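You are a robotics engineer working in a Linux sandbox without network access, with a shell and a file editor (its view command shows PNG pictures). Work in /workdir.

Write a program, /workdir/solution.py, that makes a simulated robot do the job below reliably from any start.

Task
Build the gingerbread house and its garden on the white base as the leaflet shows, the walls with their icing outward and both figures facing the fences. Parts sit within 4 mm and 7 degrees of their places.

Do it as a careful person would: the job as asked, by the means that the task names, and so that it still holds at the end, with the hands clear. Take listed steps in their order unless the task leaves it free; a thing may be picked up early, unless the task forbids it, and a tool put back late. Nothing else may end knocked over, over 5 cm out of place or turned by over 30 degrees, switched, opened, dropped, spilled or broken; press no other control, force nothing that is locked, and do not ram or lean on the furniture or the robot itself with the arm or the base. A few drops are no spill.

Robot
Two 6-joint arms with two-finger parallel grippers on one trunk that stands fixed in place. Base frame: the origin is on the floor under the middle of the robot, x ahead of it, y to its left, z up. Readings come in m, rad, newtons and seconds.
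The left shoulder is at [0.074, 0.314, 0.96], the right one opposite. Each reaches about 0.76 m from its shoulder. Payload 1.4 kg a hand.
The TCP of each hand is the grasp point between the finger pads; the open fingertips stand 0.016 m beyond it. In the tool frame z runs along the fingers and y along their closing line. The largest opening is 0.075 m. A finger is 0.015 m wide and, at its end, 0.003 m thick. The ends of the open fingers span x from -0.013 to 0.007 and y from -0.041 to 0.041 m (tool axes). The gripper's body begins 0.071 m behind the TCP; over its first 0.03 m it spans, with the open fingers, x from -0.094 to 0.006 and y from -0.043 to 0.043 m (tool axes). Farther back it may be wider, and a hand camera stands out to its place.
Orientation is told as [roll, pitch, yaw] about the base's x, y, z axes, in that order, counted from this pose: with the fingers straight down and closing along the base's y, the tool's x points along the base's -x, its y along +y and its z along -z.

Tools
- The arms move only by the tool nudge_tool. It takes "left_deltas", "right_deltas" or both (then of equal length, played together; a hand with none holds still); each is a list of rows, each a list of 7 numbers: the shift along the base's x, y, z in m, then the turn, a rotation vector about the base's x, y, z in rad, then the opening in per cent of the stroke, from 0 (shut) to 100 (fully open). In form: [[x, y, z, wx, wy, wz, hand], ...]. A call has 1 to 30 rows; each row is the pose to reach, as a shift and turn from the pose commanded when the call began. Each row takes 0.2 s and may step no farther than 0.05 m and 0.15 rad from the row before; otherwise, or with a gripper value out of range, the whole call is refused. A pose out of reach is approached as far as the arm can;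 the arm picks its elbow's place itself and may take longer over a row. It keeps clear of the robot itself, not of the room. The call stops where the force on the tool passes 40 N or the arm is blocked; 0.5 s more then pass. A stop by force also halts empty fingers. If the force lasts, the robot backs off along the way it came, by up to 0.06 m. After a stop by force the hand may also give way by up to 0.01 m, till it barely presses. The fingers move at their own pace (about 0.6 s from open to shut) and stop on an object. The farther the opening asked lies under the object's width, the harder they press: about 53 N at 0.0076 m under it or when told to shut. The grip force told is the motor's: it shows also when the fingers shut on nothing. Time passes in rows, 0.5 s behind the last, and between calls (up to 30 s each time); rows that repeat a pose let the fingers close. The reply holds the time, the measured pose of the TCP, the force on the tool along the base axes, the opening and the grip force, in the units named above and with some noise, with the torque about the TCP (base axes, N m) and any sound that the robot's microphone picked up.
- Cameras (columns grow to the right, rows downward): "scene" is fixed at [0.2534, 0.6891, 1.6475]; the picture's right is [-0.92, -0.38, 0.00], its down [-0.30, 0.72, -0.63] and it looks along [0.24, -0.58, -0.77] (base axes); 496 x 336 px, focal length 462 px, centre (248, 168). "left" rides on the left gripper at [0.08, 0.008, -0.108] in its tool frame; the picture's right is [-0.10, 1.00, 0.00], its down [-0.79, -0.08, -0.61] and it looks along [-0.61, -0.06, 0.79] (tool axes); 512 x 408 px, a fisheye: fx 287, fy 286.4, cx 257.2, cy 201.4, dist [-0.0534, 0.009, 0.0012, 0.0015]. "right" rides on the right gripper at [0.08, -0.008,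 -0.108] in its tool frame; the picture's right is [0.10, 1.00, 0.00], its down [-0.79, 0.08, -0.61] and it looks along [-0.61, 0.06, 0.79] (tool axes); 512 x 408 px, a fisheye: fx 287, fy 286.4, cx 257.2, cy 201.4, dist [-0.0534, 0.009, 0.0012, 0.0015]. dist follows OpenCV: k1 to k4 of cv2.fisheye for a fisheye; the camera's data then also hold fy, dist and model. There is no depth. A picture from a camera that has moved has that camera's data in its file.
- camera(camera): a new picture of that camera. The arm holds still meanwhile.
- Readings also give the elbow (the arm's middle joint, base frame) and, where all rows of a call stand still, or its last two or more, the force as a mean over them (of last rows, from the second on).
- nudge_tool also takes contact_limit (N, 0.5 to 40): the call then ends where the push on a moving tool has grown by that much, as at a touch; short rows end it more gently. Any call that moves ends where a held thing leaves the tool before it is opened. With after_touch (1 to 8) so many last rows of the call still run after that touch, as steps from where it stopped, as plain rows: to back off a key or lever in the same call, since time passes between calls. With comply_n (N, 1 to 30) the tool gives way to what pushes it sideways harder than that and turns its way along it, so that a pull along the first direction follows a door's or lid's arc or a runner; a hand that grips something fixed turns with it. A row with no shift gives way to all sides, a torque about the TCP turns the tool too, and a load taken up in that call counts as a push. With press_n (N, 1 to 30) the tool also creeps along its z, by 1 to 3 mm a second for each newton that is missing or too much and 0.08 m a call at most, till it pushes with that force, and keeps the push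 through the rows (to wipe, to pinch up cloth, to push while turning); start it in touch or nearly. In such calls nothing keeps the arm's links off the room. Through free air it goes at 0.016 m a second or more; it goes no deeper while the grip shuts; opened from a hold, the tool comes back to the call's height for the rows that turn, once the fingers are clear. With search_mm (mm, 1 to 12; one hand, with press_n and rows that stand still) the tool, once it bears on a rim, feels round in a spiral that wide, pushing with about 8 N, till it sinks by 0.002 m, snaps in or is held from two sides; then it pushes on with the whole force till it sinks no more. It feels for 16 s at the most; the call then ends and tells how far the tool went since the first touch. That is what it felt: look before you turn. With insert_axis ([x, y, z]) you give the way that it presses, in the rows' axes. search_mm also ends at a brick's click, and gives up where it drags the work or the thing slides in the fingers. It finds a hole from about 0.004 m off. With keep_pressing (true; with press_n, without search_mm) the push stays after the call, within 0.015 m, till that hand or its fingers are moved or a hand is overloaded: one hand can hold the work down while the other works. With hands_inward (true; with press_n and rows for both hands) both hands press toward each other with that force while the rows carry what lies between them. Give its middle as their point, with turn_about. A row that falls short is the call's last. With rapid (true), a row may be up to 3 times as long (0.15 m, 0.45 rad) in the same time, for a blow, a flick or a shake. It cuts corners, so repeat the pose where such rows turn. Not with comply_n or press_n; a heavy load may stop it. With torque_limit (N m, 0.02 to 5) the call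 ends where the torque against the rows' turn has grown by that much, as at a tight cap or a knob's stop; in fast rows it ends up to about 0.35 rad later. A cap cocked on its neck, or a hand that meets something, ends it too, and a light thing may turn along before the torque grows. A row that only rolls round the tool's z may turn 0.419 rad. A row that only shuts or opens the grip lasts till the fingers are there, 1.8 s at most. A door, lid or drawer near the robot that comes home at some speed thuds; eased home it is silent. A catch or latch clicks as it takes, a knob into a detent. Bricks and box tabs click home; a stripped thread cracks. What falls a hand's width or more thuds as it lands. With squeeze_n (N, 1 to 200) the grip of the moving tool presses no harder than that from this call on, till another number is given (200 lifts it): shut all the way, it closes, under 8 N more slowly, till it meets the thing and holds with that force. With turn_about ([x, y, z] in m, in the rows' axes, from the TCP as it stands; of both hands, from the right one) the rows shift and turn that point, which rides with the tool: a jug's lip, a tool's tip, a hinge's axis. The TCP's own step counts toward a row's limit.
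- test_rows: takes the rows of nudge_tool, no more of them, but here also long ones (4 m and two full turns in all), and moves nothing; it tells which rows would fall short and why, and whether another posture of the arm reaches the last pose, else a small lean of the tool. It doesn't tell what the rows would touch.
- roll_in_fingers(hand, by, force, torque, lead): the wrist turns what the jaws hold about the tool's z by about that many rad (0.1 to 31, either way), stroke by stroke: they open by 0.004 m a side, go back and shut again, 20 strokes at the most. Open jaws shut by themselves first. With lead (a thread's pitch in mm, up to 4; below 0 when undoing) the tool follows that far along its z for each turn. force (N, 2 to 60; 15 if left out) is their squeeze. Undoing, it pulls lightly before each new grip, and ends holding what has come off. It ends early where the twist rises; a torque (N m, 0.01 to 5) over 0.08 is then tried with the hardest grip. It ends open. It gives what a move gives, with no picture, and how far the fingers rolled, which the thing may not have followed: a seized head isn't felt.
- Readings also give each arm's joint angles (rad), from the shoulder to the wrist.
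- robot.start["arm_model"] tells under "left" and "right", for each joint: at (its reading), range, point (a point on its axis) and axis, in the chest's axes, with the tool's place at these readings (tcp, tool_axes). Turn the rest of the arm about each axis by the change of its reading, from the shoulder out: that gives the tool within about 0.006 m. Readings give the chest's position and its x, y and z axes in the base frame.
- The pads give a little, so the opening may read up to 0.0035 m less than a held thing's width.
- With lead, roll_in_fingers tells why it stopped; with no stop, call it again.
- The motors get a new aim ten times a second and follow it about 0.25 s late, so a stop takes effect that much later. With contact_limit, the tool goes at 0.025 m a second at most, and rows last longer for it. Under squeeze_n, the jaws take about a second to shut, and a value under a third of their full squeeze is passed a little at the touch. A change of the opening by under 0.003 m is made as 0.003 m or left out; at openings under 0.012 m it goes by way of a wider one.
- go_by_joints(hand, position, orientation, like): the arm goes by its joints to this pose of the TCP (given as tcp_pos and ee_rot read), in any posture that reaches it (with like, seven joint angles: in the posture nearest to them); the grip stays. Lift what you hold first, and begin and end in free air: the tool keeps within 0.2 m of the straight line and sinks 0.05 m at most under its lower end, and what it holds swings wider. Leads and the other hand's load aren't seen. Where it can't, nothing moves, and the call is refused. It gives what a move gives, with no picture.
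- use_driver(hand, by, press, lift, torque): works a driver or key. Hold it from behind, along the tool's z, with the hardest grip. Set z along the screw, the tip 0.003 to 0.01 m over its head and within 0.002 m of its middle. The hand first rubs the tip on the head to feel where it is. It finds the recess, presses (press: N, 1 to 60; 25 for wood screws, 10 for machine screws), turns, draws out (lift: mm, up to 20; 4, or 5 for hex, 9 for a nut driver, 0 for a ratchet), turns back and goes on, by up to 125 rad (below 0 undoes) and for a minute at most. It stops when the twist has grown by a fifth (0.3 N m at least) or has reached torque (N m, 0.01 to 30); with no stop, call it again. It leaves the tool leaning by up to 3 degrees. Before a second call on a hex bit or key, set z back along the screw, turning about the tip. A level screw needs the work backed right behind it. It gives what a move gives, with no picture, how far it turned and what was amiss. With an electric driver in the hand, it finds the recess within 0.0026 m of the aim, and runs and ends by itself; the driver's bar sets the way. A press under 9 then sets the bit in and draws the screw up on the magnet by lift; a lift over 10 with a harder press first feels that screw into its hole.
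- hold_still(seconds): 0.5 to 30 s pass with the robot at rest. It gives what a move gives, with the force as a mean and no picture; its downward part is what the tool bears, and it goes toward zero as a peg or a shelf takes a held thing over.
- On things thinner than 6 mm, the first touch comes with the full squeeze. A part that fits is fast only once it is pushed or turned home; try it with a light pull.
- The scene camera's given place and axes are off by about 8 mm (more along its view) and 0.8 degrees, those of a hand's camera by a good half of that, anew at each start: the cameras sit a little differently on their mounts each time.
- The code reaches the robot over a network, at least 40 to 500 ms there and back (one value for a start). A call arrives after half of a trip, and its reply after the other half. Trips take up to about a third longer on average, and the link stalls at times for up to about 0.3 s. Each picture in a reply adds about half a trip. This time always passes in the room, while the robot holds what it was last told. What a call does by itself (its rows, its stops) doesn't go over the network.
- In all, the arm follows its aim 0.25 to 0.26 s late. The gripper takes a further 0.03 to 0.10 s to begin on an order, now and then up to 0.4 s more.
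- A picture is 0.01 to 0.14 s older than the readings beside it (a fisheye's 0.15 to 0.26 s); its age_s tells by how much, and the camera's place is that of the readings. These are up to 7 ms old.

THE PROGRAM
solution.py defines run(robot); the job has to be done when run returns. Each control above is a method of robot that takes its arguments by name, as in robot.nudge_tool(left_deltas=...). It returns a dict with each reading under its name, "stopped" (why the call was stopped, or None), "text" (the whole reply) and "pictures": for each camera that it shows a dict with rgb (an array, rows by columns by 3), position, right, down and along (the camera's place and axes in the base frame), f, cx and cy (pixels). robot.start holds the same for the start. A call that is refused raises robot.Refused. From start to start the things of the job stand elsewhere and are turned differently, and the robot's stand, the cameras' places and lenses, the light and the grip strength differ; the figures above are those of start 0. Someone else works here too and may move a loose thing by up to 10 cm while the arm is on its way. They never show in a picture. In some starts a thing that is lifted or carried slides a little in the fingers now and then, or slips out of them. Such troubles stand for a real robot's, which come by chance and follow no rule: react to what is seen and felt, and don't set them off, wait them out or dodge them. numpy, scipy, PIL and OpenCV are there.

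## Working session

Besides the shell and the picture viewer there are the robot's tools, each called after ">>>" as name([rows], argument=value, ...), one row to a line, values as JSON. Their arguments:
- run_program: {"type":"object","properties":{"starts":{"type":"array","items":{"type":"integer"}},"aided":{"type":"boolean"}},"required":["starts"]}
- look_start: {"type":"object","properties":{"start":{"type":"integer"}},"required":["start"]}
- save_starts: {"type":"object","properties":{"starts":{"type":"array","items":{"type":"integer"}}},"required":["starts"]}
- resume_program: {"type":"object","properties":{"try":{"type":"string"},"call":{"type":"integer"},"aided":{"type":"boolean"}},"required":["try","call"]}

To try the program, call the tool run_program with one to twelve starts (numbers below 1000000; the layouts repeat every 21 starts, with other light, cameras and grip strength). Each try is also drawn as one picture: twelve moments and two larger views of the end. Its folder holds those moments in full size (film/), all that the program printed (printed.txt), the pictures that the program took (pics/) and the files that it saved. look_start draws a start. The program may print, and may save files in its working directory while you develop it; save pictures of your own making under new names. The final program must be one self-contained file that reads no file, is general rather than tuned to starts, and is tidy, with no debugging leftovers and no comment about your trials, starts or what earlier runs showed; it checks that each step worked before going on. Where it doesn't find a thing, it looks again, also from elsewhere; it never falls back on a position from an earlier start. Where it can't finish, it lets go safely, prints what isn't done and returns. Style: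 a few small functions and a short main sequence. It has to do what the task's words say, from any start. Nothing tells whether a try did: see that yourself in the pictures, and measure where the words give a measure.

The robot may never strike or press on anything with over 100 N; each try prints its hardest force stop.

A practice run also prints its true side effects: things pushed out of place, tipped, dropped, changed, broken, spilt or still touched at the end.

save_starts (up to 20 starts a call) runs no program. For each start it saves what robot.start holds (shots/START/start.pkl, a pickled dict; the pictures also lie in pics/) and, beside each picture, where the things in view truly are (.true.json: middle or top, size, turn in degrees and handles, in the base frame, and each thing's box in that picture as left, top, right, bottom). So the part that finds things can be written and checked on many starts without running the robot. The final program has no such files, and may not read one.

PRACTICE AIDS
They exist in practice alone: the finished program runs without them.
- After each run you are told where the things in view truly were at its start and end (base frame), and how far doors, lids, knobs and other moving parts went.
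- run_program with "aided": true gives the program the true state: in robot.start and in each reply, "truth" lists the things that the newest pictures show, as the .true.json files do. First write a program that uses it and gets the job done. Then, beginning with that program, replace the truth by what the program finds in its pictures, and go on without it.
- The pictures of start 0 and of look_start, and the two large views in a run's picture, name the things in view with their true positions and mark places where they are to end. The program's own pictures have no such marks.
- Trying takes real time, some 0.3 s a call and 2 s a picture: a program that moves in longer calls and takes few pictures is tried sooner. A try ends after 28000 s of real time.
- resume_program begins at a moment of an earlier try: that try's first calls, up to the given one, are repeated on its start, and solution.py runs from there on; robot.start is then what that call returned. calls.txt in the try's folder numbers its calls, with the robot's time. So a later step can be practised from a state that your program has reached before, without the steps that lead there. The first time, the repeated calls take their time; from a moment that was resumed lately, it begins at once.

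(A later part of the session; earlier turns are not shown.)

```bash
cd /workdir && cat src/p5_room.py src/p6_scene.py src/p7_plan.py src/p8_skills.py
```

```text
# ---------------------------------------------------------------- free room

SHELF = block(box(0, 0, 350, 900), 600, 885, GREY) + block(box(-50, 0, 300, 160), 885, 1500, GREY)
SURROUNDS = block(box(200, 0, 900, 900), -40, -12, WOOD) + block(np.array([(195, 270), (255, -200), (500, -200), (500, 270)]), -12, 400, WHITE)
LOWER_HALF = unit(np.array([p for p in itertools.product((-1, 0, 1), (-1, 0, 1), (-1, 0)) if any(p)], float)) * 0.042


class Room:
    """How high the things stand, over a grid of the base frame; also spread sideways by some margins."""
    CELL, CORNER, SIZE = 2 * MM, np.array([-0.2, -0.8]), (650, 800)
    MARGINS = np.array([0, 2, 4, 6, 10, 16, 24]) * MM

    def __init__(self, bodies):
        heights = np.zeros(self.SIZE, np.float32)
        for body, face in ((body, face) for body in bodies for face in body.faces):
            normal = body.pose[:3, :3] @ face.normal
            if normal[2] > 0.05:
                loop = apply(body.pose, face.loops[0])
                mask = np.zeros(self.SIZE, np.uint8)
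                cv2.fillPoly(mask, [np.round((loop[:, 1::-1] - self.CORNER[::-1]) / self.CELL * 16).astype(np.int32)], 1, shift=4)
                i, j = np.nonzero(mask)
                z = (normal @ loop[0] - (np.c_[i, j] * self.CELL + self.CORNER) @ normal[:2]) / normal[2]
                heights[i, j] = np.maximum(heights[i, j], np.minimum(z, loop[:, 2].max()))
        self.layers = np.stack([cv2.dilate(heights, cv2.getStructuringElement(cv2.MORPH_ELLIPSE, (2 * round(margin / self.CELL) + 1,) * 2))
                                for margin in self.MARGINS], -1)

    def clearance(self, points):
        """The least distance from each set of points to the things, up to the largest margin; negative inside them."""
        i, j = np.moveaxis(np.clip((points[..., :2] - self.CORNER) / self.CELL + 0.5, 0, np.subtract(self.SIZE, 1)).astype(np.int32), -1, 0)
        above = (points[..., 2:].astype(np.float32) - self.layers[i, j]).min(-2)
        return np.where(above[..., 0] < 0, above[..., 0], np.minimum(above, self.MARGINS).max(-1))


def arm_points(arm, q, opening, load=()):
    """Points on the hand, the wrist and the load (given in the tool's frame) at joint angles q."""
    tool = arm.tool_at(q)
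    apart = tool[..., None, :3, 1] * np.asarray(opening)[..., None, None] / 2
    wrist = (arm.spheres(q)[..., None, :] + LOWER_HALF).reshape(*q.shape[:-1], -1, 3)
    return np.concatenate([apply(tool, np.vstack([HAND_SKIN, np.reshape(load, (-1, 3))])), wrist,
                           apply(tool, FINGER_SKINS[0]) + apart, apply(tool, FINGER_SKINS[1]) - apart], -2)


def raised(arm, q, height):
    """Joint angles that hold the tool higher and a little nearer, turned about as before."""
    tool = arm.tool_at(q)
    inward = unit((shoulder(arm.side) - tool[:3, 3]) * (1, 1, 0))
    return np.clip(arm.joints(pose(height * (Z + 0.3 * inward)) @ tool)[0], JOINT_MIN + 0.04, JOINT_MAX - 0.04) if height else q


def route(arm, room, goal, load=()):
    """The lowest way by the joints to the goal that keeps clear of the things; nearer to them only at its ends."""
    ends = room.clearance(arm_points(arm, np.array([arm.q, goal]), arm.opening, load))
    best, heights = (-np.inf, None), (0, 0.03, 0.07, 0.12)
    for first, last, middle in sorted(itertools.product(heights, heights, (0, 0.06, 0.14)), key=sum):
        a, b = raised(arm, arm.q, first), raised(arm, goal, last)
        path = [a, raised(arm, (a + b) / 2, middle), b, goal]
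        steps = np.array([q for p, r in zip([arm.q, *path], path) for q in arm.between(p, r, 0.35)])
        gone = np.cumsum(np.linalg.norm(np.diff(arm.tool_at(np.vstack([arm.q, steps]))[:, :3, 3], axis=0), axis=1))
        wanted = np.minimum(15 * MM, np.minimum(ends[0] + 0.15 * gone, ends[1] + 0.15 * (gone[-1] - gone)) - 2.5 * MM)
        spare = (room.clearance(arm_points(arm, steps, arm.opening, load)) - wanted).min()
        if spare >= 0:
            return path
        best = max(best, (spare, path), key=lambda item: item[0])
    if best[0] < -6 * MM:
        raise Trouble(f'the {arm.name} arm has no free way')
    return best[1]


# ---------------------------------------------------------------- what is known of the kit, and looking at it

BOARD_HEIGHT = 0.752


class Seat:
    """A place for a part: a pose on a support, the depth and width of its slot, and the poses by which the part comes there."""

    def __init__(self, support, place, depth=0, width=0, way=()):
        self.support, self.place, self.depth, self.width = support, place, depth * MM, width * MM
        self.way = list(way) or [pose(Z * (self.depth + 28 * MM))]

    @property
    def pose(self):
        return self.support.pose @ self.place


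def spot(x, y, z=0, yaw=0):
    return pose(np.array([x, y, z]) * MM, Z * yaw * DEG)


class Scene:
    def __init__(self, robot):
        self.arms = [Arm(robot, 'left'), Arm(robot, 'right')]
        kit = pose((0.54, 0, BOARD_HEIGHT))
        self.board, self.base = Body('board', BOARD, kit), Body('base', BASE, kit)
        self.parts = [Body(kind, SHAPES[kind], kit @ spot(x, y)) for kind, x, y in RACKED]
        for part, (kind, x, y) in zip(self.parts, RACKED):
            part.seat = Seat(self.board, spot(x, y), 16 if kind == 'stick' else RACK_TOP, 10)
        self.busy = self.arms[0]

    def on(self, support):
        return [support] + [part for part in self.parts if part.seat and part.seat.support is support]

    def room(self, *but):
        things = [self.board, self.base, Body('', SURROUNDS, self.board.pose), Body('', SHELF, pose())]
        return Room(things + [part for part in self.parts if part.seat and part not in but])

    def travel(self, arm, goal, opening=None):
        """Takes an arm through free air to joint angles, after parking the other one."""
        if arm is not self.busy:
            self.park(self.busy)
            self.busy = arm
        load = apply(arm.hold, skin(arm.part.faces)) if arm.part else ()
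        arm.follow(route(arm, self.room(), goal, load), opening=opening)

    def park(self, arm):
        self.travel(arm, inverse(pose((0.24, 0.5 * arm.side, 0.99)) @ FINGERS_DOWN, arm.side)[0])

    def look(self, arm, reaches=(14, 4)):
        """Takes a picture and places it by the board and the base; the arm's calibration learns from that."""
        view = arm.view()
        if arm.part:
            arm.part.pose = arm.tool @ arm.hold
        riders = view.masks + [arm.part] * bool(arm.part)
        freedoms = [arm.freedom(view, riders), loose([view] + riders, view.pose, 0.7, 0.15),
                    loose(self.on(self.base), self.base.pose, (1.5, 1.5, 0), (0, 0, 0.4))]
        found, view.agree = fit([view], [self.board, self.base], self.parts, freedoms, reaches)
        arm.learn(view, *found[0])
        return view

    def refine(self, views, part, freedom, reaches=(10, 4)):
        """Fits a part to placed views; gives the share of its edges that agree."""
        good, total = fit(views, [self.board, self.base] + self.parts, [], [freedom], reaches)[1][part]
        return good / (total + 10)

    def find_kit(self):
        """Finds the board in the pictures of both hands, and starts their calibration."""
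        for x, y, pitch in ((0.3, 0.19, 0), (0.42, 0.19, -20), (0.3, 0.33, -10), (0.36, 0.16, 10)):
            views = []
            for arm in self.arms:
                arm.follow([inverse(pose((x, y * arm.side, 0.99), Y * pitch * DEG) @ FINGERS_DOWN, arm.side)[0]])
                arm.errors, arm.doubt = np.zeros(len(arm.DOUBT)), np.diag(arm.DOUBT)
                views.append(arm.view())
            middle, kit = np.array([0.54, 0, BOARD_HEIGHT + 8 * MM]), self.on(self.board) + [self.base]
            charts = [Chart(view, [], middle, 110, 5 * MM) for view in views]
            place = scan(charts, BOARD + BASE, [pose((0.54, 0, BOARD_HEIGHT), Z * yaw * DEG) for yaw in range(-16, 17, 4)], middle, 5 * MM)[0][1]
            for body in kit:
                body.pose = place @ body.seat.place if body.seat else place
            for arm, view, doubt in zip(self.arms, views, (1, 0)):
                freedoms = [arm.freedom(view, view.masks), loose([view] + view.masks, view.pose, 1.5, 0.3),
                            loose(kit, place, np.array([15, 15, 0]) * doubt + 0.01, np.array([0, 0, 2]) * doubt)]
                found, agree = fit([view], [self.board, self.base] + self.parts, [], freedoms, (44, 22, 10, 4))
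                arm.learn(view, *found[0])
                view.agree = agree
            if all(view.agree[self.base][0] > 0.6 * view.agree[self.base][1] + 20 for view in views):
                return
        raise Trouble('the kit was not found')

    def vantages(self, arm, target, distance):
        """Joint angles from which the arm's camera has the target in clear view, well above the things."""
        luck = np.random.default_rng(len(self.parts) + int(arm.reply['clock']))
        tools = pose(turn=luck.uniform(-0.7, 0.7, (900, 3)) * (1, 1, 0)) @ spin(Z, luck.uniform(-2.2, 2.2, 900)) @ FINGERS_DOWN
        cameras = tools @ arm.mount
        rays = unit(cameras[:, :3, 2] - 0.25 * cameras[:, :3, 1])
        tools[:, :3, 3] = target - distance * rays - cameras[:, :3, 3]
        q, leeway = arm.joints(tools)
        q = q[(leeway > 8 * MM) & (rays[:, 2] < -0.6) & (tools[:, 2, 3] > BOARD_HEIGHT + 0.09)][:120]
        return q[self.room().clearance(arm_points(arm, q, STROKE)) > 20 * MM] if len(q) else q

    def calibrate(self, arm):
        """Looks at the kit from the postures that teach most about the arm's errors."""
        for x, y in ((-40, 60), (-20, 130), (0, 20), (-60, 100)):
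            q = self.vantages(arm, at(self.board.pose, np.array([x, y * arm.side, 20]) * MM), 0.25)
            if len(q):
                tried = arm.errors + arm.doubt.T[:, None] * 1e-3
                moves = inv(arm.camera_at(q)) @ arm.camera_at(q, tried)
                unsure = np.sqrt(((moves[..., :3, 3] * 3) ** 2).sum((0, 2)) + ((moves[..., :3, :3] - np.eye(3)) ** 2).sum((0, 2, 3)) / 2)
                self.travel(arm, q[np.argmax(unsure / (4 + abs(q - arm.q).max(1)))])
                self.look(arm, (30, 10, 4))


# ---------------------------------------------------------------- choosing arm, grip and stops

PAD = 8 * MM
LEANS = np.array([0] + [a * s for a in range(3, 34, 3) for s in (1, -1)]) * DEG
Grips = collections.namedtuple('Grips', 'tools widths costs')
Stance = collections.namedtuple('Stance', 'seat lean cage opening')
Leg = collections.namedtuple('Leg', 'cost arm grip width source target')


def grips(kind, points, widths, most=80):
    """Ways to hold a part: the pads' middle at one of the points, closing at one of the yaws that have a width, tilted to and fro."""
    found, outline = [], outline_points(SHAPES[kind])
    for (point, cost), (yaw, width), tilt in itertools.product(points, widths.items(), range(-most, most + 1, 10 if len(points) * len(widths) > 4 else 5)):
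        tool = spot(*point, yaw) @ spin(X, tilt * DEG) @ FINGERS_DOWN @ spin(Z, np.pi / 2) @ pose(-Z * PAD)
        x, _, z = apply(inv(tool), outline).T
        low = apply(tool, np.vstack([HAND_SKIN, *FINGER_SKINS]))[:, 2].min() < (THICK + 1.5) * MM
        if ((z > -55 * MM) | (x > 15 * MM) & (z > -85 * MM)).all() and not (kind == 'roof' and low):
            found.append((tool, width * MM, cost + 0.6 * (tilt / 60) ** 2 + 0.1 * tool[2, 0]))
    return Grips(*map(np.array, zip(*found)))


BY_FACES = {0: THICK, 180: THICK}
GRIPS = {
    'gable': grips('gable', [((0, 0, 80), 0), ((0, 0, 94), 0.3), ((0, 30, 70), 0.3), ((0, -30, 70), 0.3)], BY_FACES),
    'wall': grips('wall', [((0, y, 52), abs(y) / 60) for y in (0, 16, -16, 32, -32)], BY_FACES),
    'figure': grips('figure', [((0, 0, 45), 0)], BY_FACES),
    'fence': grips('fence', [((0, 0, 28), 0)], BY_FACES),
    'forked tree': grips('forked tree', [((0, 12, 54), 0), ((0, -12, 54), 0), ((0, 0, 36), 0.3)], BY_FACES),
    'pointed tree': grips('pointed tree', [((0, 15, 52), 0), ((0, -15, 52), 0)], BY_FACES),
    'stick': grips('stick', [((0, 0, 52), 0)], dict.fromkeys(range(0, 360, 20), 12), 60),
    'roof': grips('roof', [((0, 0, 18.5), 0)], dict.fromkeys(range(0, 360, 15), 19), 50),
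    'chimney': grips('chimney', [((0, 0, 26), 0)], {0: 26, 90: 30, 180: 26, 270: 30}, 70),
}


def sunk(seat, lean):
    """How high above its seat a leaning plate comes to rest in the slot."""
    reach = (seat.width - THICK * MM * np.cos(lean)) / np.tan(max(abs(lean), 1e-3)) - THICK * MM / 2 * np.sin(abs(lean)) + 1 * MM
    return max(0, seat.depth - reach) if lean else 0


def cages(arm, part, seat, tools, lean):
    """For each grip, the least leaning pose within reach whose open fingers stand on both sides of the upright plate, and that opening."""
    found, openings, points = np.zeros_like(tools), np.full(len(tools), np.inf), skin(part.faces)
    for more in np.radians([20, 16, 12, 8, 4, 0]):
        pivots = pose(at(tools, Z * PAD))
        leaning = pivots @ spin(Y, lean + np.sign(lean) * more) @ inv(pivots) @ tools
        x, y, z = np.moveaxis(apply(inv(leaning), points), -1, 0)
        between = (z < 18 * MM) & (x < 10 * MM) & (x > 1.2 * z - 28 * MM)
        low, high = np.where(between, y, 1).min(1), np.where(between, y, -1).max(1)
        leaning = leaning @ pose(np.outer((low + high) / 2, Y))
        good = (arm.joints(seat.pose @ leaning)[1] > 1 * MM) & (high - low < STROKE - 12 * MM)
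        found[good], openings[good] = leaning[good], (high - low)[good] + 10 * MM
    return found, openings


def stances(arm, room, part, seat):
    """For each grip, what it costs to hold the part at this seat, and how it is best done."""
    tools, widths, _ = GRIPS[part.name]
    costs, best = np.full(len(tools), np.inf), [None] * len(tools)
    for lean in LEANS if part.name in OUTLINES and seat.depth else [0]:
        toll = (lean / (9 * DEG)) ** 2 + 0.3 * bool(lean)
        path = seat.pose @ np.array([pose(Z * sunk(seat, lean))] + seat.way)[:, None] @ spin(Y, lean) @ tools
        q, leeway = arm.joints(path)
        k = np.nonzero((leeway.min(0) > 1 * MM) & (costs > toll + 0.2))[0]
        cage, opening = cages(arm, part, seat, tools[k], lean) if lean and len(k) else (tools[k], widths[k] + 18 * MM)
        k, cage, opening = (values[opening < 1] for values in (k, cage, opening))
        if not len(k):
            continue
        free, spare = arm.joints(seat.pose @ np.array([cage, cage @ pose(-Z * 45 * MM)]))
        clear = np.minimum(room.clearance(arm_points(arm, q[:, k], widths[k])).min(0), room.clearance(arm_points(arm, free, opening)).min(0))
        spare = np.minimum(spare.min(0), leeway.min(0)[k])
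        cost = toll + np.interp(clear / MM, (1.9, 2, 4, 6, 10), (1e3, 4, 1.5, 0.5, 0)) + np.interp(spare / MM, (0, 0.1, 4, 12), (1e3, 1, 0.4, 0))
        for i in np.nonzero(cost < np.minimum(costs[k], 100))[0]:
            costs[k[i]], best[k[i]] = cost[i], Stance(seat, lean, cage[i], opening[i])
    return costs, best


def plan(scene, part, goals, stops):
    """The first leg of the cheapest way to bring a part to one of the goals, setting it down at stops to change the grip if that pays."""
    room, known = scene.room(part), {}

    def leg(source, target):
        legs = []
        for arm in scene.arms:
            for seat in (source, target):
                if (arm, seat) not in known:
                    known[arm, seat] = stances(arm, room, part, seat)
            costs = known[arm, source][0] + known[arm, target][0] + GRIPS[part.name].costs
            k = costs.argmin()
            legs.append(Leg(costs[k] + 3, arm, GRIPS[part.name].tools[k], GRIPS[part.name].widths[k], known[arm, source][1][k], known[arm, target][1][k]))
        return min(legs, key=lambda item: item.cost)

    cost, first = min(((item.cost, item) for item in (leg(part.seat, goal) for goal in goals)), key=lambda item: item[0])
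    for stop in stops if cost > 7 else ():
        total = leg(part.seat, stop).cost + min(leg(stop, goal).cost for goal in goals)
        if total < cost:
            cost, first = total, leg(part.seat, stop)
    if cost == np.inf:
        raise Trouble(f'no arm can bring the {part.name} to its place')
    return first


# ---------------------------------------------------------------- picking up and putting down

BACK = pose(-Z * 45 * MM)


def sway(part):
    """How a part may have moved where it rests."""
    return loose([part], part.pose, (1, 1.5, 0.7), (0.4, 3, 0.6))


def check_hold(scene, arm):
    """Looks at the kit and at how the part sits in the hand."""
    view, part = scene.look(arm), arm.part
    share = scene.refine([view], part, loose([part], arm.tool @ pose(Z * PAD), (2, 0.5, 2), (0.4, 2, 0.4)))
    arm.hold = inv(arm.tool) @ part.pose
    note('hold %.2f' % share, arm.grip0 @ arm.hold, part)
    return share


def pick(scene, part, leg):
    arm, stance, seat = leg.arm, leg.source, part.seat
    scene.travel(arm, arm.joints(seat.pose @ stance.cage @ BACK)[0], stance.opening)
    share = scene.refine([scene.look(arm)], part, sway(part))
    note('rest %.2f' % share, inv(seat.pose) @ part.pose, part)
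    for _ in range(3):
        cage = part.pose @ stance.cage
        arm.approach(cage @ BACK, cage)
        note('cage', inv(cage) @ arm.tool)
        share = scene.refine([scene.look(arm)], part, sway(part))
        note('seen %.2f' % share, inv(part.pose @ stance.cage) @ arm.tool, part)
        if gap(arm.tool @ pose(Z * PAD), part.pose @ stance.cage @ pose(Z * PAD))[0] < 2.5 * MM:
            break
    if stance.lean:
        part.pose = seat.pose @ pose(Z * sunk(seat, stance.lean)) @ spin(Y, stance.lean)
        arm.glide([part.pose @ leg.grip], 0.15)
        note('leant', inv(part.pose @ leg.grip) @ arm.tool)
    if not arm.pinch(leg.width):
        raise Trouble(f'the {part.name} is not between the fingers')
    note('pinched %.1f mm %.1f N' % (arm.opening / MM, arm.squeeze), inv(part.pose @ leg.grip) @ arm.tool)
    off = inv(leg.grip) @ inv(part.pose) @ arm.tool
    arm.part, arm.hold, part.seat = part, inv(leg.grip @ pose(off[:3, 3] * (1, 0, 1), rotvec(off) * Y)), None
    arm.grip0 = leg.grip
    arm.glide([pose(Z * (seat.depth + 22 * MM)) @ arm.tool], 0.25)
    note('lifted %.1f mm %.1f N' % (arm.opening / MM, arm.squeeze))


def put(scene, part, leg):
    arm, stance, seat = leg.arm, leg.target, leg.target.seat

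    def tool(place):
        return seat.pose @ place @ spin(Y, stance.lean) @ inv(arm.hold)

    def foot():
        return inv(seat.pose) @ arm.tool @ arm.hold @ spin(Y, -stance.lean)

    scene.travel(arm, arm.joints(tool(seat.way[0]))[0])
    check_hold(scene, arm)
    if len(seat.way) > 1:
        arm.approach(pose(Z * 20 * MM) @ tool(seat.way[0]), tool(seat.way[0]))
        check_hold(scene, arm)
        note('way', inv(seat.way[0]) @ foot())
        for place in seat.way[1:]:
            arm.glide([tool(place)], 0.2)
            note('way', inv(place) @ foot())
    hover, rest = pose(Z * (seat.depth + 5 * MM)), sunk(seat, stance.lean)
    ends = outline_points(part.faces)
    ends = ends[ends[:, 2] < 1 * MM]
    for attempt in range(8):
        arm.approach(tool(seat.way[-1]), tool(hover))
        note('hover', foot())
        check_hold(scene, arm)
        note('seen', foot())
        miss = abs(apply(foot(), ends) - ends).max(0)
        if miss[0] > 1.0 * MM * (1 + attempt / 5) or miss[1] > 1.5 * MM * (1 + attempt / 5):
            continue
        goal = max(rest - 3 * MM, seat.depth - 9 * MM)
        down = pose(Z * (goal - foot()[2, 3])) @ arm.tool
        arm.glide([down], 0.08)
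        note('down', foot())
        if foot()[2, 3] > max(rest + 1.5 * MM, seat.depth - 5 * MM):
            arm.glide([seat.pose @ spot(x, y) @ inv(seat.pose) @ down for x, y in ((2, 0), (-2, 0), (0, 2), (0, -2), (3, 0), (-3, 0), (0, 0))], 0.06)
            note('wiggled', foot())
        if foot()[2, 3] < max(rest + 1.5 * MM, seat.depth - 5 * MM):
            break
    else:
        raise Trouble(f'the {part.name} does not go into its slot')
    arm.glide([tool(pose(Z * (rest - 2 * MM)))], 0.08)
    note('home', foot())
    check_hold(scene, arm)
    note('seen', foot())
    arm.let_go(stance.opening)
    part.seat = seat
    if stance.lean:
        arm.glide([seat.pose @ stance.cage], 0.12)
    arm.glide([arm.tool @ BACK], 0.4)
    part.pose = seat.pose
    share = scene.refine([scene.look(arm)], part, loose([part], part.pose, (1, 1.5, 3), (1, 4, 0.6)))
    note('placed %.2f' % share, inv(seat.pose) @ part.pose, part)
```

```bash
cd /workdir && cat dev/harness.py dev/m1.py dev/mk.sh dev/base.py dev/show.py dev/m3.py; ls start0/pics shots/0 pics | head -60
```

```text
# dev harness: appended to the sources; logs, checkpoints, overlays
import pickle,time,sys,os,traceback,json
np.set_printoptions(precision=1,suppress=True,linewidth=220)
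class Spy:
    def __init__(s,robot,n=0): s.robot=robot;s.start=robot.start;s.Refused=robot.Refused;s.n=n;s.truth={};s.log=[]
    def __getattr__(s,k):
        f=getattr(s.robot,k)
        def g(**kw):
            s.n+=1;r=f(**kw)
            if k=='camera': s.truth=r.get('truth')
            else: s.log.append((s.n,kw,{a:b for a,b in r.items() if a not in('pictures','truth')}))
            if r.get('stopped'): say('STOPPED',r['stopped'])
            return r
        return g
OUT=None;SPY=None;T0=time.time()
def say(*a):
    print('[%d]'%SPY.n,*a,file=OUT,flush=True)
def six(t): return '%s %s'%(t[:3,3]*1e3,rotvec(t)/DEG)
NAMES={'roof':'roof panel','forked tree':'forked','pointed tree':'pointed'}
def note(tag,t=None,part=None):
    e=''
    if part is not None:
        P=outline_points(part.faces);c=at(part.pose,(P.min(0)+P.max(0))/2);tr=truth(NAMES.get(part.name,part.name),c)
        if tr: e='| est-true %s yaw %.1f tilt %.0f/%s'%((c-tr['centre'])*1e3,(np.degrees(np.arctan2(part.pose[1,0],part.pose[0,0]))-tr['yaw']+45)%90-45,np.degrees(np.arccos(min(1,part.pose[2,2]))),tr['tilt'])
    say(' ',tag,six(t) if t is not None else '',e)
def truth(name,near):
    tr=SPY.truth;tr=tr.get('things',tr) if isinstance(tr,dict) else tr
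    c=[t for t in tr or [] if name in t['name']]
    return min(c,key=lambda t:np.linalg.norm(np.array(t['centre'])-near)) if c else None
def strip(scene):
    for a in scene.arms: a.robot=None;a.reply={k:v for k,v in a.reply.items() if k not in('pictures','truth')}
class Pk(pickle.Pickler):
    def persistent_id(s,o):
        if isinstance(o,type) and o.__name__ in('Arm','Scene','Seat','Body','View','Face') and globals().get(o.__name__) is o: return 'c'+o.__name__
        if isinstance(o,Spy): return 'spy'
        if isinstance(o,list):
            for k,v in dict(SHAPES,board=BOARD,base=BASE).items():
                if o is v: return 'f'+k
class Un(pickle.Unpickler):
    def persistent_load(s,p): return SPY if p=='spy' else globals()[p[1:]] if p[0]=='c' else dict(SHAPES,board=BOARD,base=BASE)[p[1:]]
def checkpoint(scene,tag):
    for a in scene.arms: a.reply={k:v for k,v in a.reply.items() if k not in('pictures','truth')}
    with open('ck_%d.pkl'%SPY.n,'wb') as f: Pk(f).dump(scene)
    say('CHECKPOINT',tag,'real %.0f cpu %.0f clock %.0f'%(time.time()-T0,time.process_time(),max(a.reply['clock'] for a in scene.arms)))
def restore(f):
    scene=Un(open(f,'rb')).load()
    for b in scene.parts+[scene.board,scene.base]: b.points=outline_points(b.faces)
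    for a in scene.arms:
        if not hasattr(a,'friction'): a.friction,a.droop=np.array([5, 15, 10, 9, 9.5, 8]) * 1e-3, np.array([0, -3.5, -6, 0, 0, 0]) * 1e-3
    return scene
SHOTS=[]
_fit=fit
def fit(views,bodies,masks,freedoms,reaches=(14,4)):
    r=_fit(views,bodies,masks,freedoms,reaches)
    for v in views:
        if not hasattr(v,'n'): v.n=SPY.n
        SHOTS.append((v.n,v.pose.copy(),[(b.name,b.pose.copy()) for b in bodies+masks],[m.pose.copy() for m in v.masks],{b.name:a for b,a in r[1].items() if b.name in('base','board')}))
    return r
def begin(robot,n=0):
    global OUT,SPY
    OUT=open('out.txt','w');SPY=Spy(robot,n);return SPY
def finish():
    pickle.dump((SHOTS,SPY.log),open('log.pkl','wb'));say('END real %.0f cpu %.0f'%(time.time()-T0,time.process_time()))
def desc(l):
    g=l.grip;return str((at(g,Z*PAD)*1e3).round())+' %s c%.1f tilt%3d cam%s lean %d/%d open %d/%d to %s'%(l.arm.name[0],l.cost,np.degrees(np.arccos(-g[2,2])),'dn' if g[2,0]<0 else 'up',round(l.source.lean/DEG),round(l.target.lean/DEG),l.source.opening/MM,l.target.opening/MM,(l.target.seat.place[:2,3]*1e3).round())
def run(robot):
    robot=begin(robot)
    try:
        S=Scene(robot)
        for arm in S.arms: arm.follow([inverse(pose((0.24, 0.5 * arm.side, 0.99)) @ FINGERS_DOWN, arm.side)[0]])
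        S.find_kit();note('kit',S.board.pose)
        S.busy=S.arms[0]
        for arm in S.arms[::-1]:
            S.calibrate(arm);say(arm.name,arm.errors*1e3,'slop',six(inv(arm.tool)@inv(arm.slop)@arm.tool))
        checkpoint(S,'calibrated')
        def B(x,y,yaw=0,way=()): return Seat(S.base,spot(x,y,8,yaw),14,8,way)
        def R(x,y): return [Seat(S.board,spot(x,y,0,a),10,10) for a in(0,180)]
        def W(s): return [B(35,44.5*s,-90*s,[spot(12,0,70,28*t),spot(12,0,22,28*t),spot(0,0,24,0)]) for t in(1,-1)]
        for i,goals,stops in [(1,[B(84.5,0,180)],[B(-14.5,0,a) for a in(0,180)]+R(20,245)),(0,[B(-14.5,0)],R(20,245)),(3,W(-1),R(-90,245)),(2,W(1),R(-90,245))]:
            p=S.parts[i]
            while p.seat not in goals:
                l=plan(S,p,goals,stops);say(p.name,desc(l))
                pick(S,p,l);checkpoint(S,'picked')
                put(S,p,l);checkpoint(S,'put')
    except Exception: say(traceback.format_exc())
    finally: finish()
#!/bin/bash
# usage: dev/mk.sh main.py  -> solution.py = sources + harness + main
cd /workdir; (echo "import os; os.environ['OMP_NUM_THREADS']=os.environ['OPENBLAS_NUM_THREADS']='1'"; cat src/p*.py; echo; echo 'cv2.setNumThreads(1)'; cat dev/harness.py "$1") > solution.py; python3 -c "import ast;ast.parse(open('/workdir/solution.py').read())"
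import sys,pickle,json,glob,os,time
for f in [os.path.basename(f)[:-3] for f in sorted(glob.glob('/workdir/src/p*.py'))]: exec(compile(open(f'/workdir/src/{f}.py').read().replace('        self.colour = np.array(colour, np.float32)','        self.colour = np.array(colour, np.float32);self.corners=[corners,*holes]'),f,'exec'))
sys.path.insert(0,'/workdir/dev')
from mont import mont
np.set_printoptions(precision=1,suppress=True,linewidth=200)
def toolof(r,n): return pose(r[n+'_tcp_pos'],Rotation.from_euler('xyz',r[n+'_ee_rot']).as_rotvec())@FINGERS_DOWN
ORG={0:(.61,.05),1:(.51,-.1),2:(.46,-.1),3:(.56,-.05),4:(.56,-.05),5:(.61,0),6:(.46,-.05),7:(.46,-.05),8:(.56,0),9:(.61,-.1),10:(.56,-.05),11:(.46,0),12:(.56,-.05),13:(.61,.05),14:(.51,0),15:(.51,.1),16:(.61,0),17:(.56,0),18:(.51,-.05),19:(.51,-.1)}
MOUNT={'left':pose(np.array([79.9,7.7,-106.75])*MM,np.array([-496.7,-547.4,1601.8])*MM),'right':pose(np.array([79.9,-7.2,-106.7])*MM,np.array([-533.8,-483.7,1415.2])*MM)}
def load(f):
    p=json.load(open(f[:-4]+'.json'));p['rgb']=cv2.imread(f)[...,::-1];return View(p)
def kit(start):
    K=pose((*ORG[start%21],0.752))
    return [Body('board',BOARD,K),Body('base',BASE,K)]+[Body(k,SHAPES[k],K@pose((x*MM,y*MM,0))) for k,x,y in RACKED]
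def overlay(view,bodies,s=2,rot=True,gain=1.0):
    c,d,o=render(view,bodies)
    im=cv2.resize(np.clip(view.rgb*180*gain,0,255).astype(np.uint8),None,fx=s,fy=s,interpolation=cv2.INTER_CUBIC)
    c=cv2.resize(c,im.shape[1::-1],interpolation=cv2.INTER_NEAREST)
    e=np.zeros(im.shape[:2],bool);e[:,:-1]|=abs(np.diff(c,axis=1)).sum(2)>0.03;e[:-1]|=abs(np.diff(c,axis=0)).sum(2)>0.03
    im[e]=im[e]*0.4+np.array((0,255,255))*0.6
    im=im[...,::-1]
    return np.ascontiguousarray(im[::-1,::-1] if rot and view.dist is not None else im)
def rect(view,o,a,b,ra,rb,res,step=10):
    A,B=np.meshgrid(np.arange(ra[0],ra[1],res),np.arange(rb[0],rb[1],res))
    P=np.array(o)+(A[...,None]*np.array(a)+B[...,None]*np.array(b))*MM
    uv=view.project(P.reshape(-1,3)).reshape(*A.shape,2).astype(np.float32)
    im=np.clip(cv2.remap(view.rgb*180,uv[...,0],uv[...,1],cv2.INTER_CUBIC),0,255).astype(np.uint8)[...,::-1].copy();ov=im.copy()
    for v in np.arange(np.ceil(ra[0]/step)*step,ra[1],step):
        x=int(round((v-ra[0])/res));cv2.line(ov,(x,0),(x,im.shape[0]),(255,255,0),1);cv2.putText(im,'%d'%v,(x+2,12),0,0.38,(255,255,255),1)
    for v in np.arange(np.ceil(rb[0]/step)*step,rb[1],step):
        y=int(round((v-rb[0])/res));cv2.line(ov,(0,y),(im.shape[1],y),(255,255,0),1);cv2.putText(im,'%d'%v,(2,y-2),0,0.38,(255,255,255),1)
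    return cv2.addWeighted(im,0.75,ov,0.25,0)
def scatter(x,y,c=None,size=(300,220),title=''):
    im=np.full((size[1],size[0],3),255,np.uint8);x=np.array(x,float);y=np.array(y,float)
    x0,x1,y0,y1=x.min(),x.max()+1e-9,y.min(),y.max()+1e-9
    for i in range(len(x)):
        cv2.circle(im,(int(15+(x[i]-x0)/(x1-x0)*(size[0]-30)),int(size[1]-20-(y[i]-y0)/(y1-y0)*(size[1]-40))),3,(0,0,255) if c is not None and c[i]>0 else (255,0,0),-1)
    cv2.putText(im,'%s y %.1f..%.1f'%(title,y0,y1),(4,12),0,0.42,(0,0,0),1);cv2.putText(im,'x %.2f..%.2f'%(x0,x1),(4,size[1]-4),0,0.42,(0,0,0),1);cv2.rectangle(im,(0,0),(size[0]-1,size[1]-1),(0,0,0))
    return im
# usage: show.py run scale cols n1 n2 ...   (n with suffix r = raw, no overlay); crops round the middle if scale>1.5
exec(open('/workdir/dev/base.py').read())
run=sys.argv[1];run=run if '/' in run else glob.glob('/workdir/runs/'+run.replace('_','_start'))[0];s=float(sys.argv[2]);cols=int(sys.argv[3])
SH,LOG=pickle.load(open(run+'/log.pkl','rb'));FACES=dict(SHAPES,board=BOARD,base=BASE)
calls=[int(l.split()[0]) for l in open(run+'/calls.txt') if l.strip().endswith('camera')]
pics=sorted([f for f in glob.glob(run+'/pics/*.png') if not os.path.basename(f).startswith('000')],key=lambda f:int(os.path.basename(f).split('_')[0]))
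files=dict(zip(calls[::-1],pics[::-1]))
ims=[]
for a in sys.argv[4:]:
    n=int(a.rstrip('r'));v=load(files[n]);sh=[x for x in SH if x[0]==n]
    B=[]
    if sh and not a.endswith('r'):
        _,v.pose,bs,hs,ag=sh[-1];B=[Body(k,FACES[k],p) for k,p in bs if k in FACES]+[Body('h',f,p) for f,p in zip([PALM]+FINGERS,hs)]
    im=overlay(v,B,s,gain=min(2,0.75/np.percentile(v.rgb,80)))
    if s>1.5: h,w=im.shape[:2];im=np.ascontiguousarray(im[int(h*.22):int(h*.9),int(w*.24):int(w*.76)])
    cv2.putText(im,a,(5,18),0,0.6,(0,255,255),2);ims.append(im)
mont(ims,'/workdir/tmp/m.png',cols)
def run(robot):
    robot=begin(robot);R=[]
    try:
        S=Scene(robot);st=int(os.getcwd().split('start')[1]);rng=np.random.default_rng(st)
        for arm in S.arms: arm.follow([inverse(pose((0.24, 0.5 * arm.side, 0.99)) @ FINGERS_DOWN, arm.side)[0]])
        arm=S.arms[st%2];s=arm.side
        P={0:((.45,.08,.91),20,0,90),1:((.56,.12,.92),40,-8,90),2:((.5,.15,.91),0,-25,0)}[st%3]
        T=pose(np.array(P[0])*(1,s,1))@spin(Y,P[2]*DEG)@spin(X,-s*P[1]*DEG)@FINGERS_DOWN@spin(Z,s*P[3]*DEG)
        q0,l=arm.joints(T);say(q0,l);arm.follow([q0])
        up=arm.joints(pose(Z*.02)@T)[0];way=np.where(q0>=up,1,-1);say((q0-up)*1e3)
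        for rep in range(7):
            for run_up,rows,dith in [(.02,1,0),(.02,2,0),(.02,4,0),(.02,10,0),(.04,1,0),(.04,2,0),(.04,4,0),(.04,8,0),(.02,8,1),(.02,8,2)]:
                q=q0+rng.uniform(-.006,.006,6);a=q-way*np.maximum(abs(q0-up),run_up)
                F=arm.FRICTION
                if dith==0: aims=[a-way*F]*2+list(np.linspace(a+way*F,q+way*F,rows+1)[1:])
                elif dith==1: aims=[a-way*F,q+way*F]+[q+way*(F+.008)*k for k in(-1.3,1.15,-1,.85,-.7,.55,-.4,.2,0)]
                else: aims=[a-way*F,q+way*F]+[q+way*(F+.008)*k for k in(-1.2,-1.2,1,1,-.8,-.8,.6,.6,-.4,-.4,.2,0)]
                arm.send(aims);e1=arm.q-q
                arm.send([q+way*F*.3]*2);e2=arm.q-q
                R.append((run_up,rows,dith,q,way,e1,e2,s))
    except Exception: say(traceback.format_exc())
    finally: pickle.dump(R,open('R.pkl','wb'));finish()
pics:

shots/0:
pics
start.pkl

start0/pics:
000_left.json
000_left.png
000_right.json
000_right.png
000_scene.json
000_scene.png
```

View /workdir/start0/pics/000_scene.png

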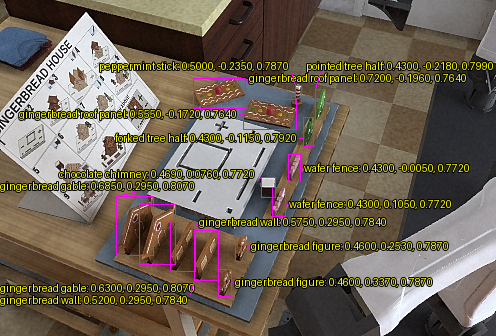

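```bash
cd /workdir && cat runs/019_start14/out.txt | cut -c1-170 | head -60
```

```text
[6]   kit [519.1   1.9 752. ] [0.  0.  0.4] 
[16] right [ 22.3   1.3   1.9  -5.   -5.    6.8  -2.5  -0.9  13.5  35.6 -14.4 -29.9   2.5   4.7  -3.6   5.1  -6.9  -6.8   1.5  -1.9] slop [-0.3  0.1  0.1] [-0.  -0.1  0. 
[26] left [ 17.7   0.   -0.1  10.3  -4.5   5.1  -2.9   7.3  -0.1  33.9   1.3 -10.4   1.6   3.4  -0.1  -3.5  -2.9  -2.2   0.9   2.2] slop [-0.4 -0.1  0.1] [ 0. -0. -0.]
[26] CHECKPOINT calibrated real 68 cpu 9 clock 84
[26] gable [ 0.  0. 80.] l c4.9 tilt 29 camup lean -3/6 open 18/20 to [84.  0.]
[29]   rest 0.46 [0.2 0.2 0. ] [-0.   0.4  0. ] | est-true [7.8 2.2 0. ] yaw 0.4 tilt 0/0
[30]   cage [-1.  -0.4  1.3] [0.2 0.2 0.1] 
[31]   seen 0.34 [-0.8 -0.3  1.3] [-0.1  0.1  0. ] | est-true [ 7.9  2.3 -0. ] yaw 0.4 tilt 0/0
[32]   leant [-0.1 -0.4  0.8] [-0.  -0.1 -0.1] 
[34]   pinched 5.1 mm 45.1 N [ 0.2 -0.1  0.9] [-0.1 -0.2 -0.3] 
[35]   lifted 5.1 mm 10.7 N  
[35] CHECKPOINT picked real 86 cpu 10 clock 110
[38]   hold 0.31 [ 0.4 -3.5 -0. ] [-1.1 -0.  -0.3] | est-true [11.4  1.5 -0.8] yaw 0.2 tilt 5/6
[39]   hover [ 2.4 -1.4 12.4] [-0.4 -0.7 -0.1] 
[40]   hold 0.23 [ 1.7 -6.7 -1.2] [-2.5 -0.1 -0.8] | est-true [10.6  2.8 -2.4] yaw -0.1 tilt 6/6
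[40]   seen [ 1.6 -4.8 11.8] [-1.5 -0.6 -0.4] 
[41]   hover [ 1.6 -2.7 14.4] [-0.2 -0.5  0.1] 
[42]   hold 0.53 [ 1.9 -7.2 -1.6] [-2.5 -0.1 -0.9] | est-true [10.4  4.  -2.7] yaw 0.4 tilt 6/7
[42]   seen [ 1.4 -2.4 13.5] [-0.1 -0.4 -0. ] 
[43]   hover [-0.5  0.5 23.7] [0.1 0.3 0. ] 
[44]   hold 0.41 [ 1.9 -7.1 -1.8] [-2.3  0.  -0.9] | est-true [10.6  3.6 -3.9] yaw 0.5 tilt 6/8
[44]   seen [-1.6  0.6 24.4] [ 0.5  0.4 -0. ] 
[45]   hover [ 0.1  0.6 18.1] [-0.1 -0.   0.1] 
[46]   hold 0.53 [ 1.7 -7.4 -2.1] [-2.3  0.1 -1. ] | est-true [10.3  3.8 -3.9] yaw 0.6 tilt 6/7
[46]   seen [-0.8 -0.1 18.4] [0.  0.2 0.2] 
[47]   down [-0.9  1.1  6.9] [0.1 0.2 0.3] 
[48]   home [-0.3  2.9 10. ] [ 0.4  0.4 -0.4] 
[49]   hold 0.57 [ 1.6 -7.5 -2.2] [-2.3  0.1 -1. ] | est-true [11.   5.  -4.4] yaw 0.1 tilt 7/8
[49]   seen [-1.8  2.4  9.9] [ 0.7  0.5 -0.5] 
[53]   placed 0.72 [ 0.1  0.1 -0.3] [ 0.4 -0.7  0.8] | est-true [10.1  6.8 -7.3] yaw 1.3 tilt 1/9
[53] CHECKPOINT put real 137 cpu 14 clock 151
[53] gable [ 0.  0. 80.] l c3.9 tilt 39 camdn lean -6/0 open 19/25 to [-14.   0.]
[56]   rest 0.52 [ 0.5 -0.2 -0.1] [-0.   0.6 -0. ] | est-true [ 8.2  2.2 -0.1] yaw 0.3 tilt 1/0
[57]   cage [-8.2  4.2 -7.9] [-1.1 -0.3  1.2] 
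[58]   seen 0.11 [-8.1 -2.2 -9.3] [-4.  -0.2  3.5] | est-true [ 6.9  1.9 -0.1] yaw 0.2 tilt 4/5
[60]   cage [ -4.2   5.9 -11.4] [-1.6 -0.1  0.8] 
[61]   seen 0.15 [ -0.9  -2.5 -11.5] [-3.9  0.1  2.7] | est-true [8.2 2.9 0.7] yaw 0.0 tilt 7/9
[62]   cage [14.4  4.4 20.7] [-2.4  0.4  2.1] 
[63]   seen 0.30 [14.2 -0.4 20.9] [-4.6  0.5  4. ] | est-true [9.3 4.1 0.5] yaw 0.1 tilt 10/10
[65]   leant [ 3.8 -3.6  6.2] [ 0.7 -0.2 -0.8] 
[67]   pinched 6.4 mm 15.1 N [ 4.  -3.   5.8] [ 0.7 -0.2 -0.7] 
[68]   lifted 6.4 mm 14.8 N  
[68] CHECKPOINT picked real 190 cpu 18 clock 197
[70]   hold 0.77 [ 1.4 -3.9  6.5] [-1.9 -0.4 -0.7] | est-true [10.   1.8  0. ] yaw -0.3 tilt 1/1
[71]   hover [-1.8  2.4 17.8] [0.7 0.2 0. ] 
[72]   hold 0.86 [ 1.5 -4.   6.2] [-1.7 -0.3 -0.8] | est-true [ 9.2  0.1 -0.8] yaw -0.4 tilt 1/3
[72]   seen [-0.5  6.  17.2] [ 0.8 -0.   0.3] 
[73]   hover [ 1.4 -0.5 21.5] [-0.1 -0.2  0. ] 
[74]   hold 0.82 [ 1.4 -4.2  5.8] [-1.5 -0.2 -0.8] | est-true [ 9.1 -0.5 -1.3] yaw 0.4 tilt 0/2
[74]   seen [ 0.6  0.9 20.7] [ 0.2 -0.1  0.1] 
[75]   down [ 1.  -0.8 11.1] [ 0.  -0.4  0. ] 
[76]   wiggled [ 2.4 -3.2  8.1] [-0.5 -0.7 -0.2] 
[77]   home [ 2.1 -3.9  7.8] [-0.7 -0.6 -0.2] 
[78]   hold 0.50 [ 1.1 -3.3  6.2] [-0.6 -0.1 -0.8] | est-true [10.2 -1.1 -0.9] yaw -0.0 tilt 1/5
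[78]   seen [ 0.8 -2.6  8.1] [ 0.2 -0.6 -0.4] 
[81]   placed 0.39 [ 0.4 -0.4  2. ] [ 0.2  0.2 -0.2] | est-true [ 9.3  1.5 -4. ] yaw 0.2 tilt 0/8
[81] CHECKPOINT put real 229 cpu 20 clock 225
[81] wall [  0. -16.  52.] l c4.4 tilt 39 camdn lean 0/-3 open 25/17 to [ 35. -44.]
[83]   rest 0.60 [ 0.1  0.1 -0.2] [ 0.  -0.6  0.1] | est-true [ 7.2  1.3 -0.2] yaw 0.5 tilt 1/0
[84]   cage [-2.2  2.7 -1.4] [-0.2  0.1  0.5] 
```

```bash
cd /workdir && python3 dev/show.py 019_14 1.0 3 29r 31r 38r 44r 53r 58r
```

```text
(no output)
```

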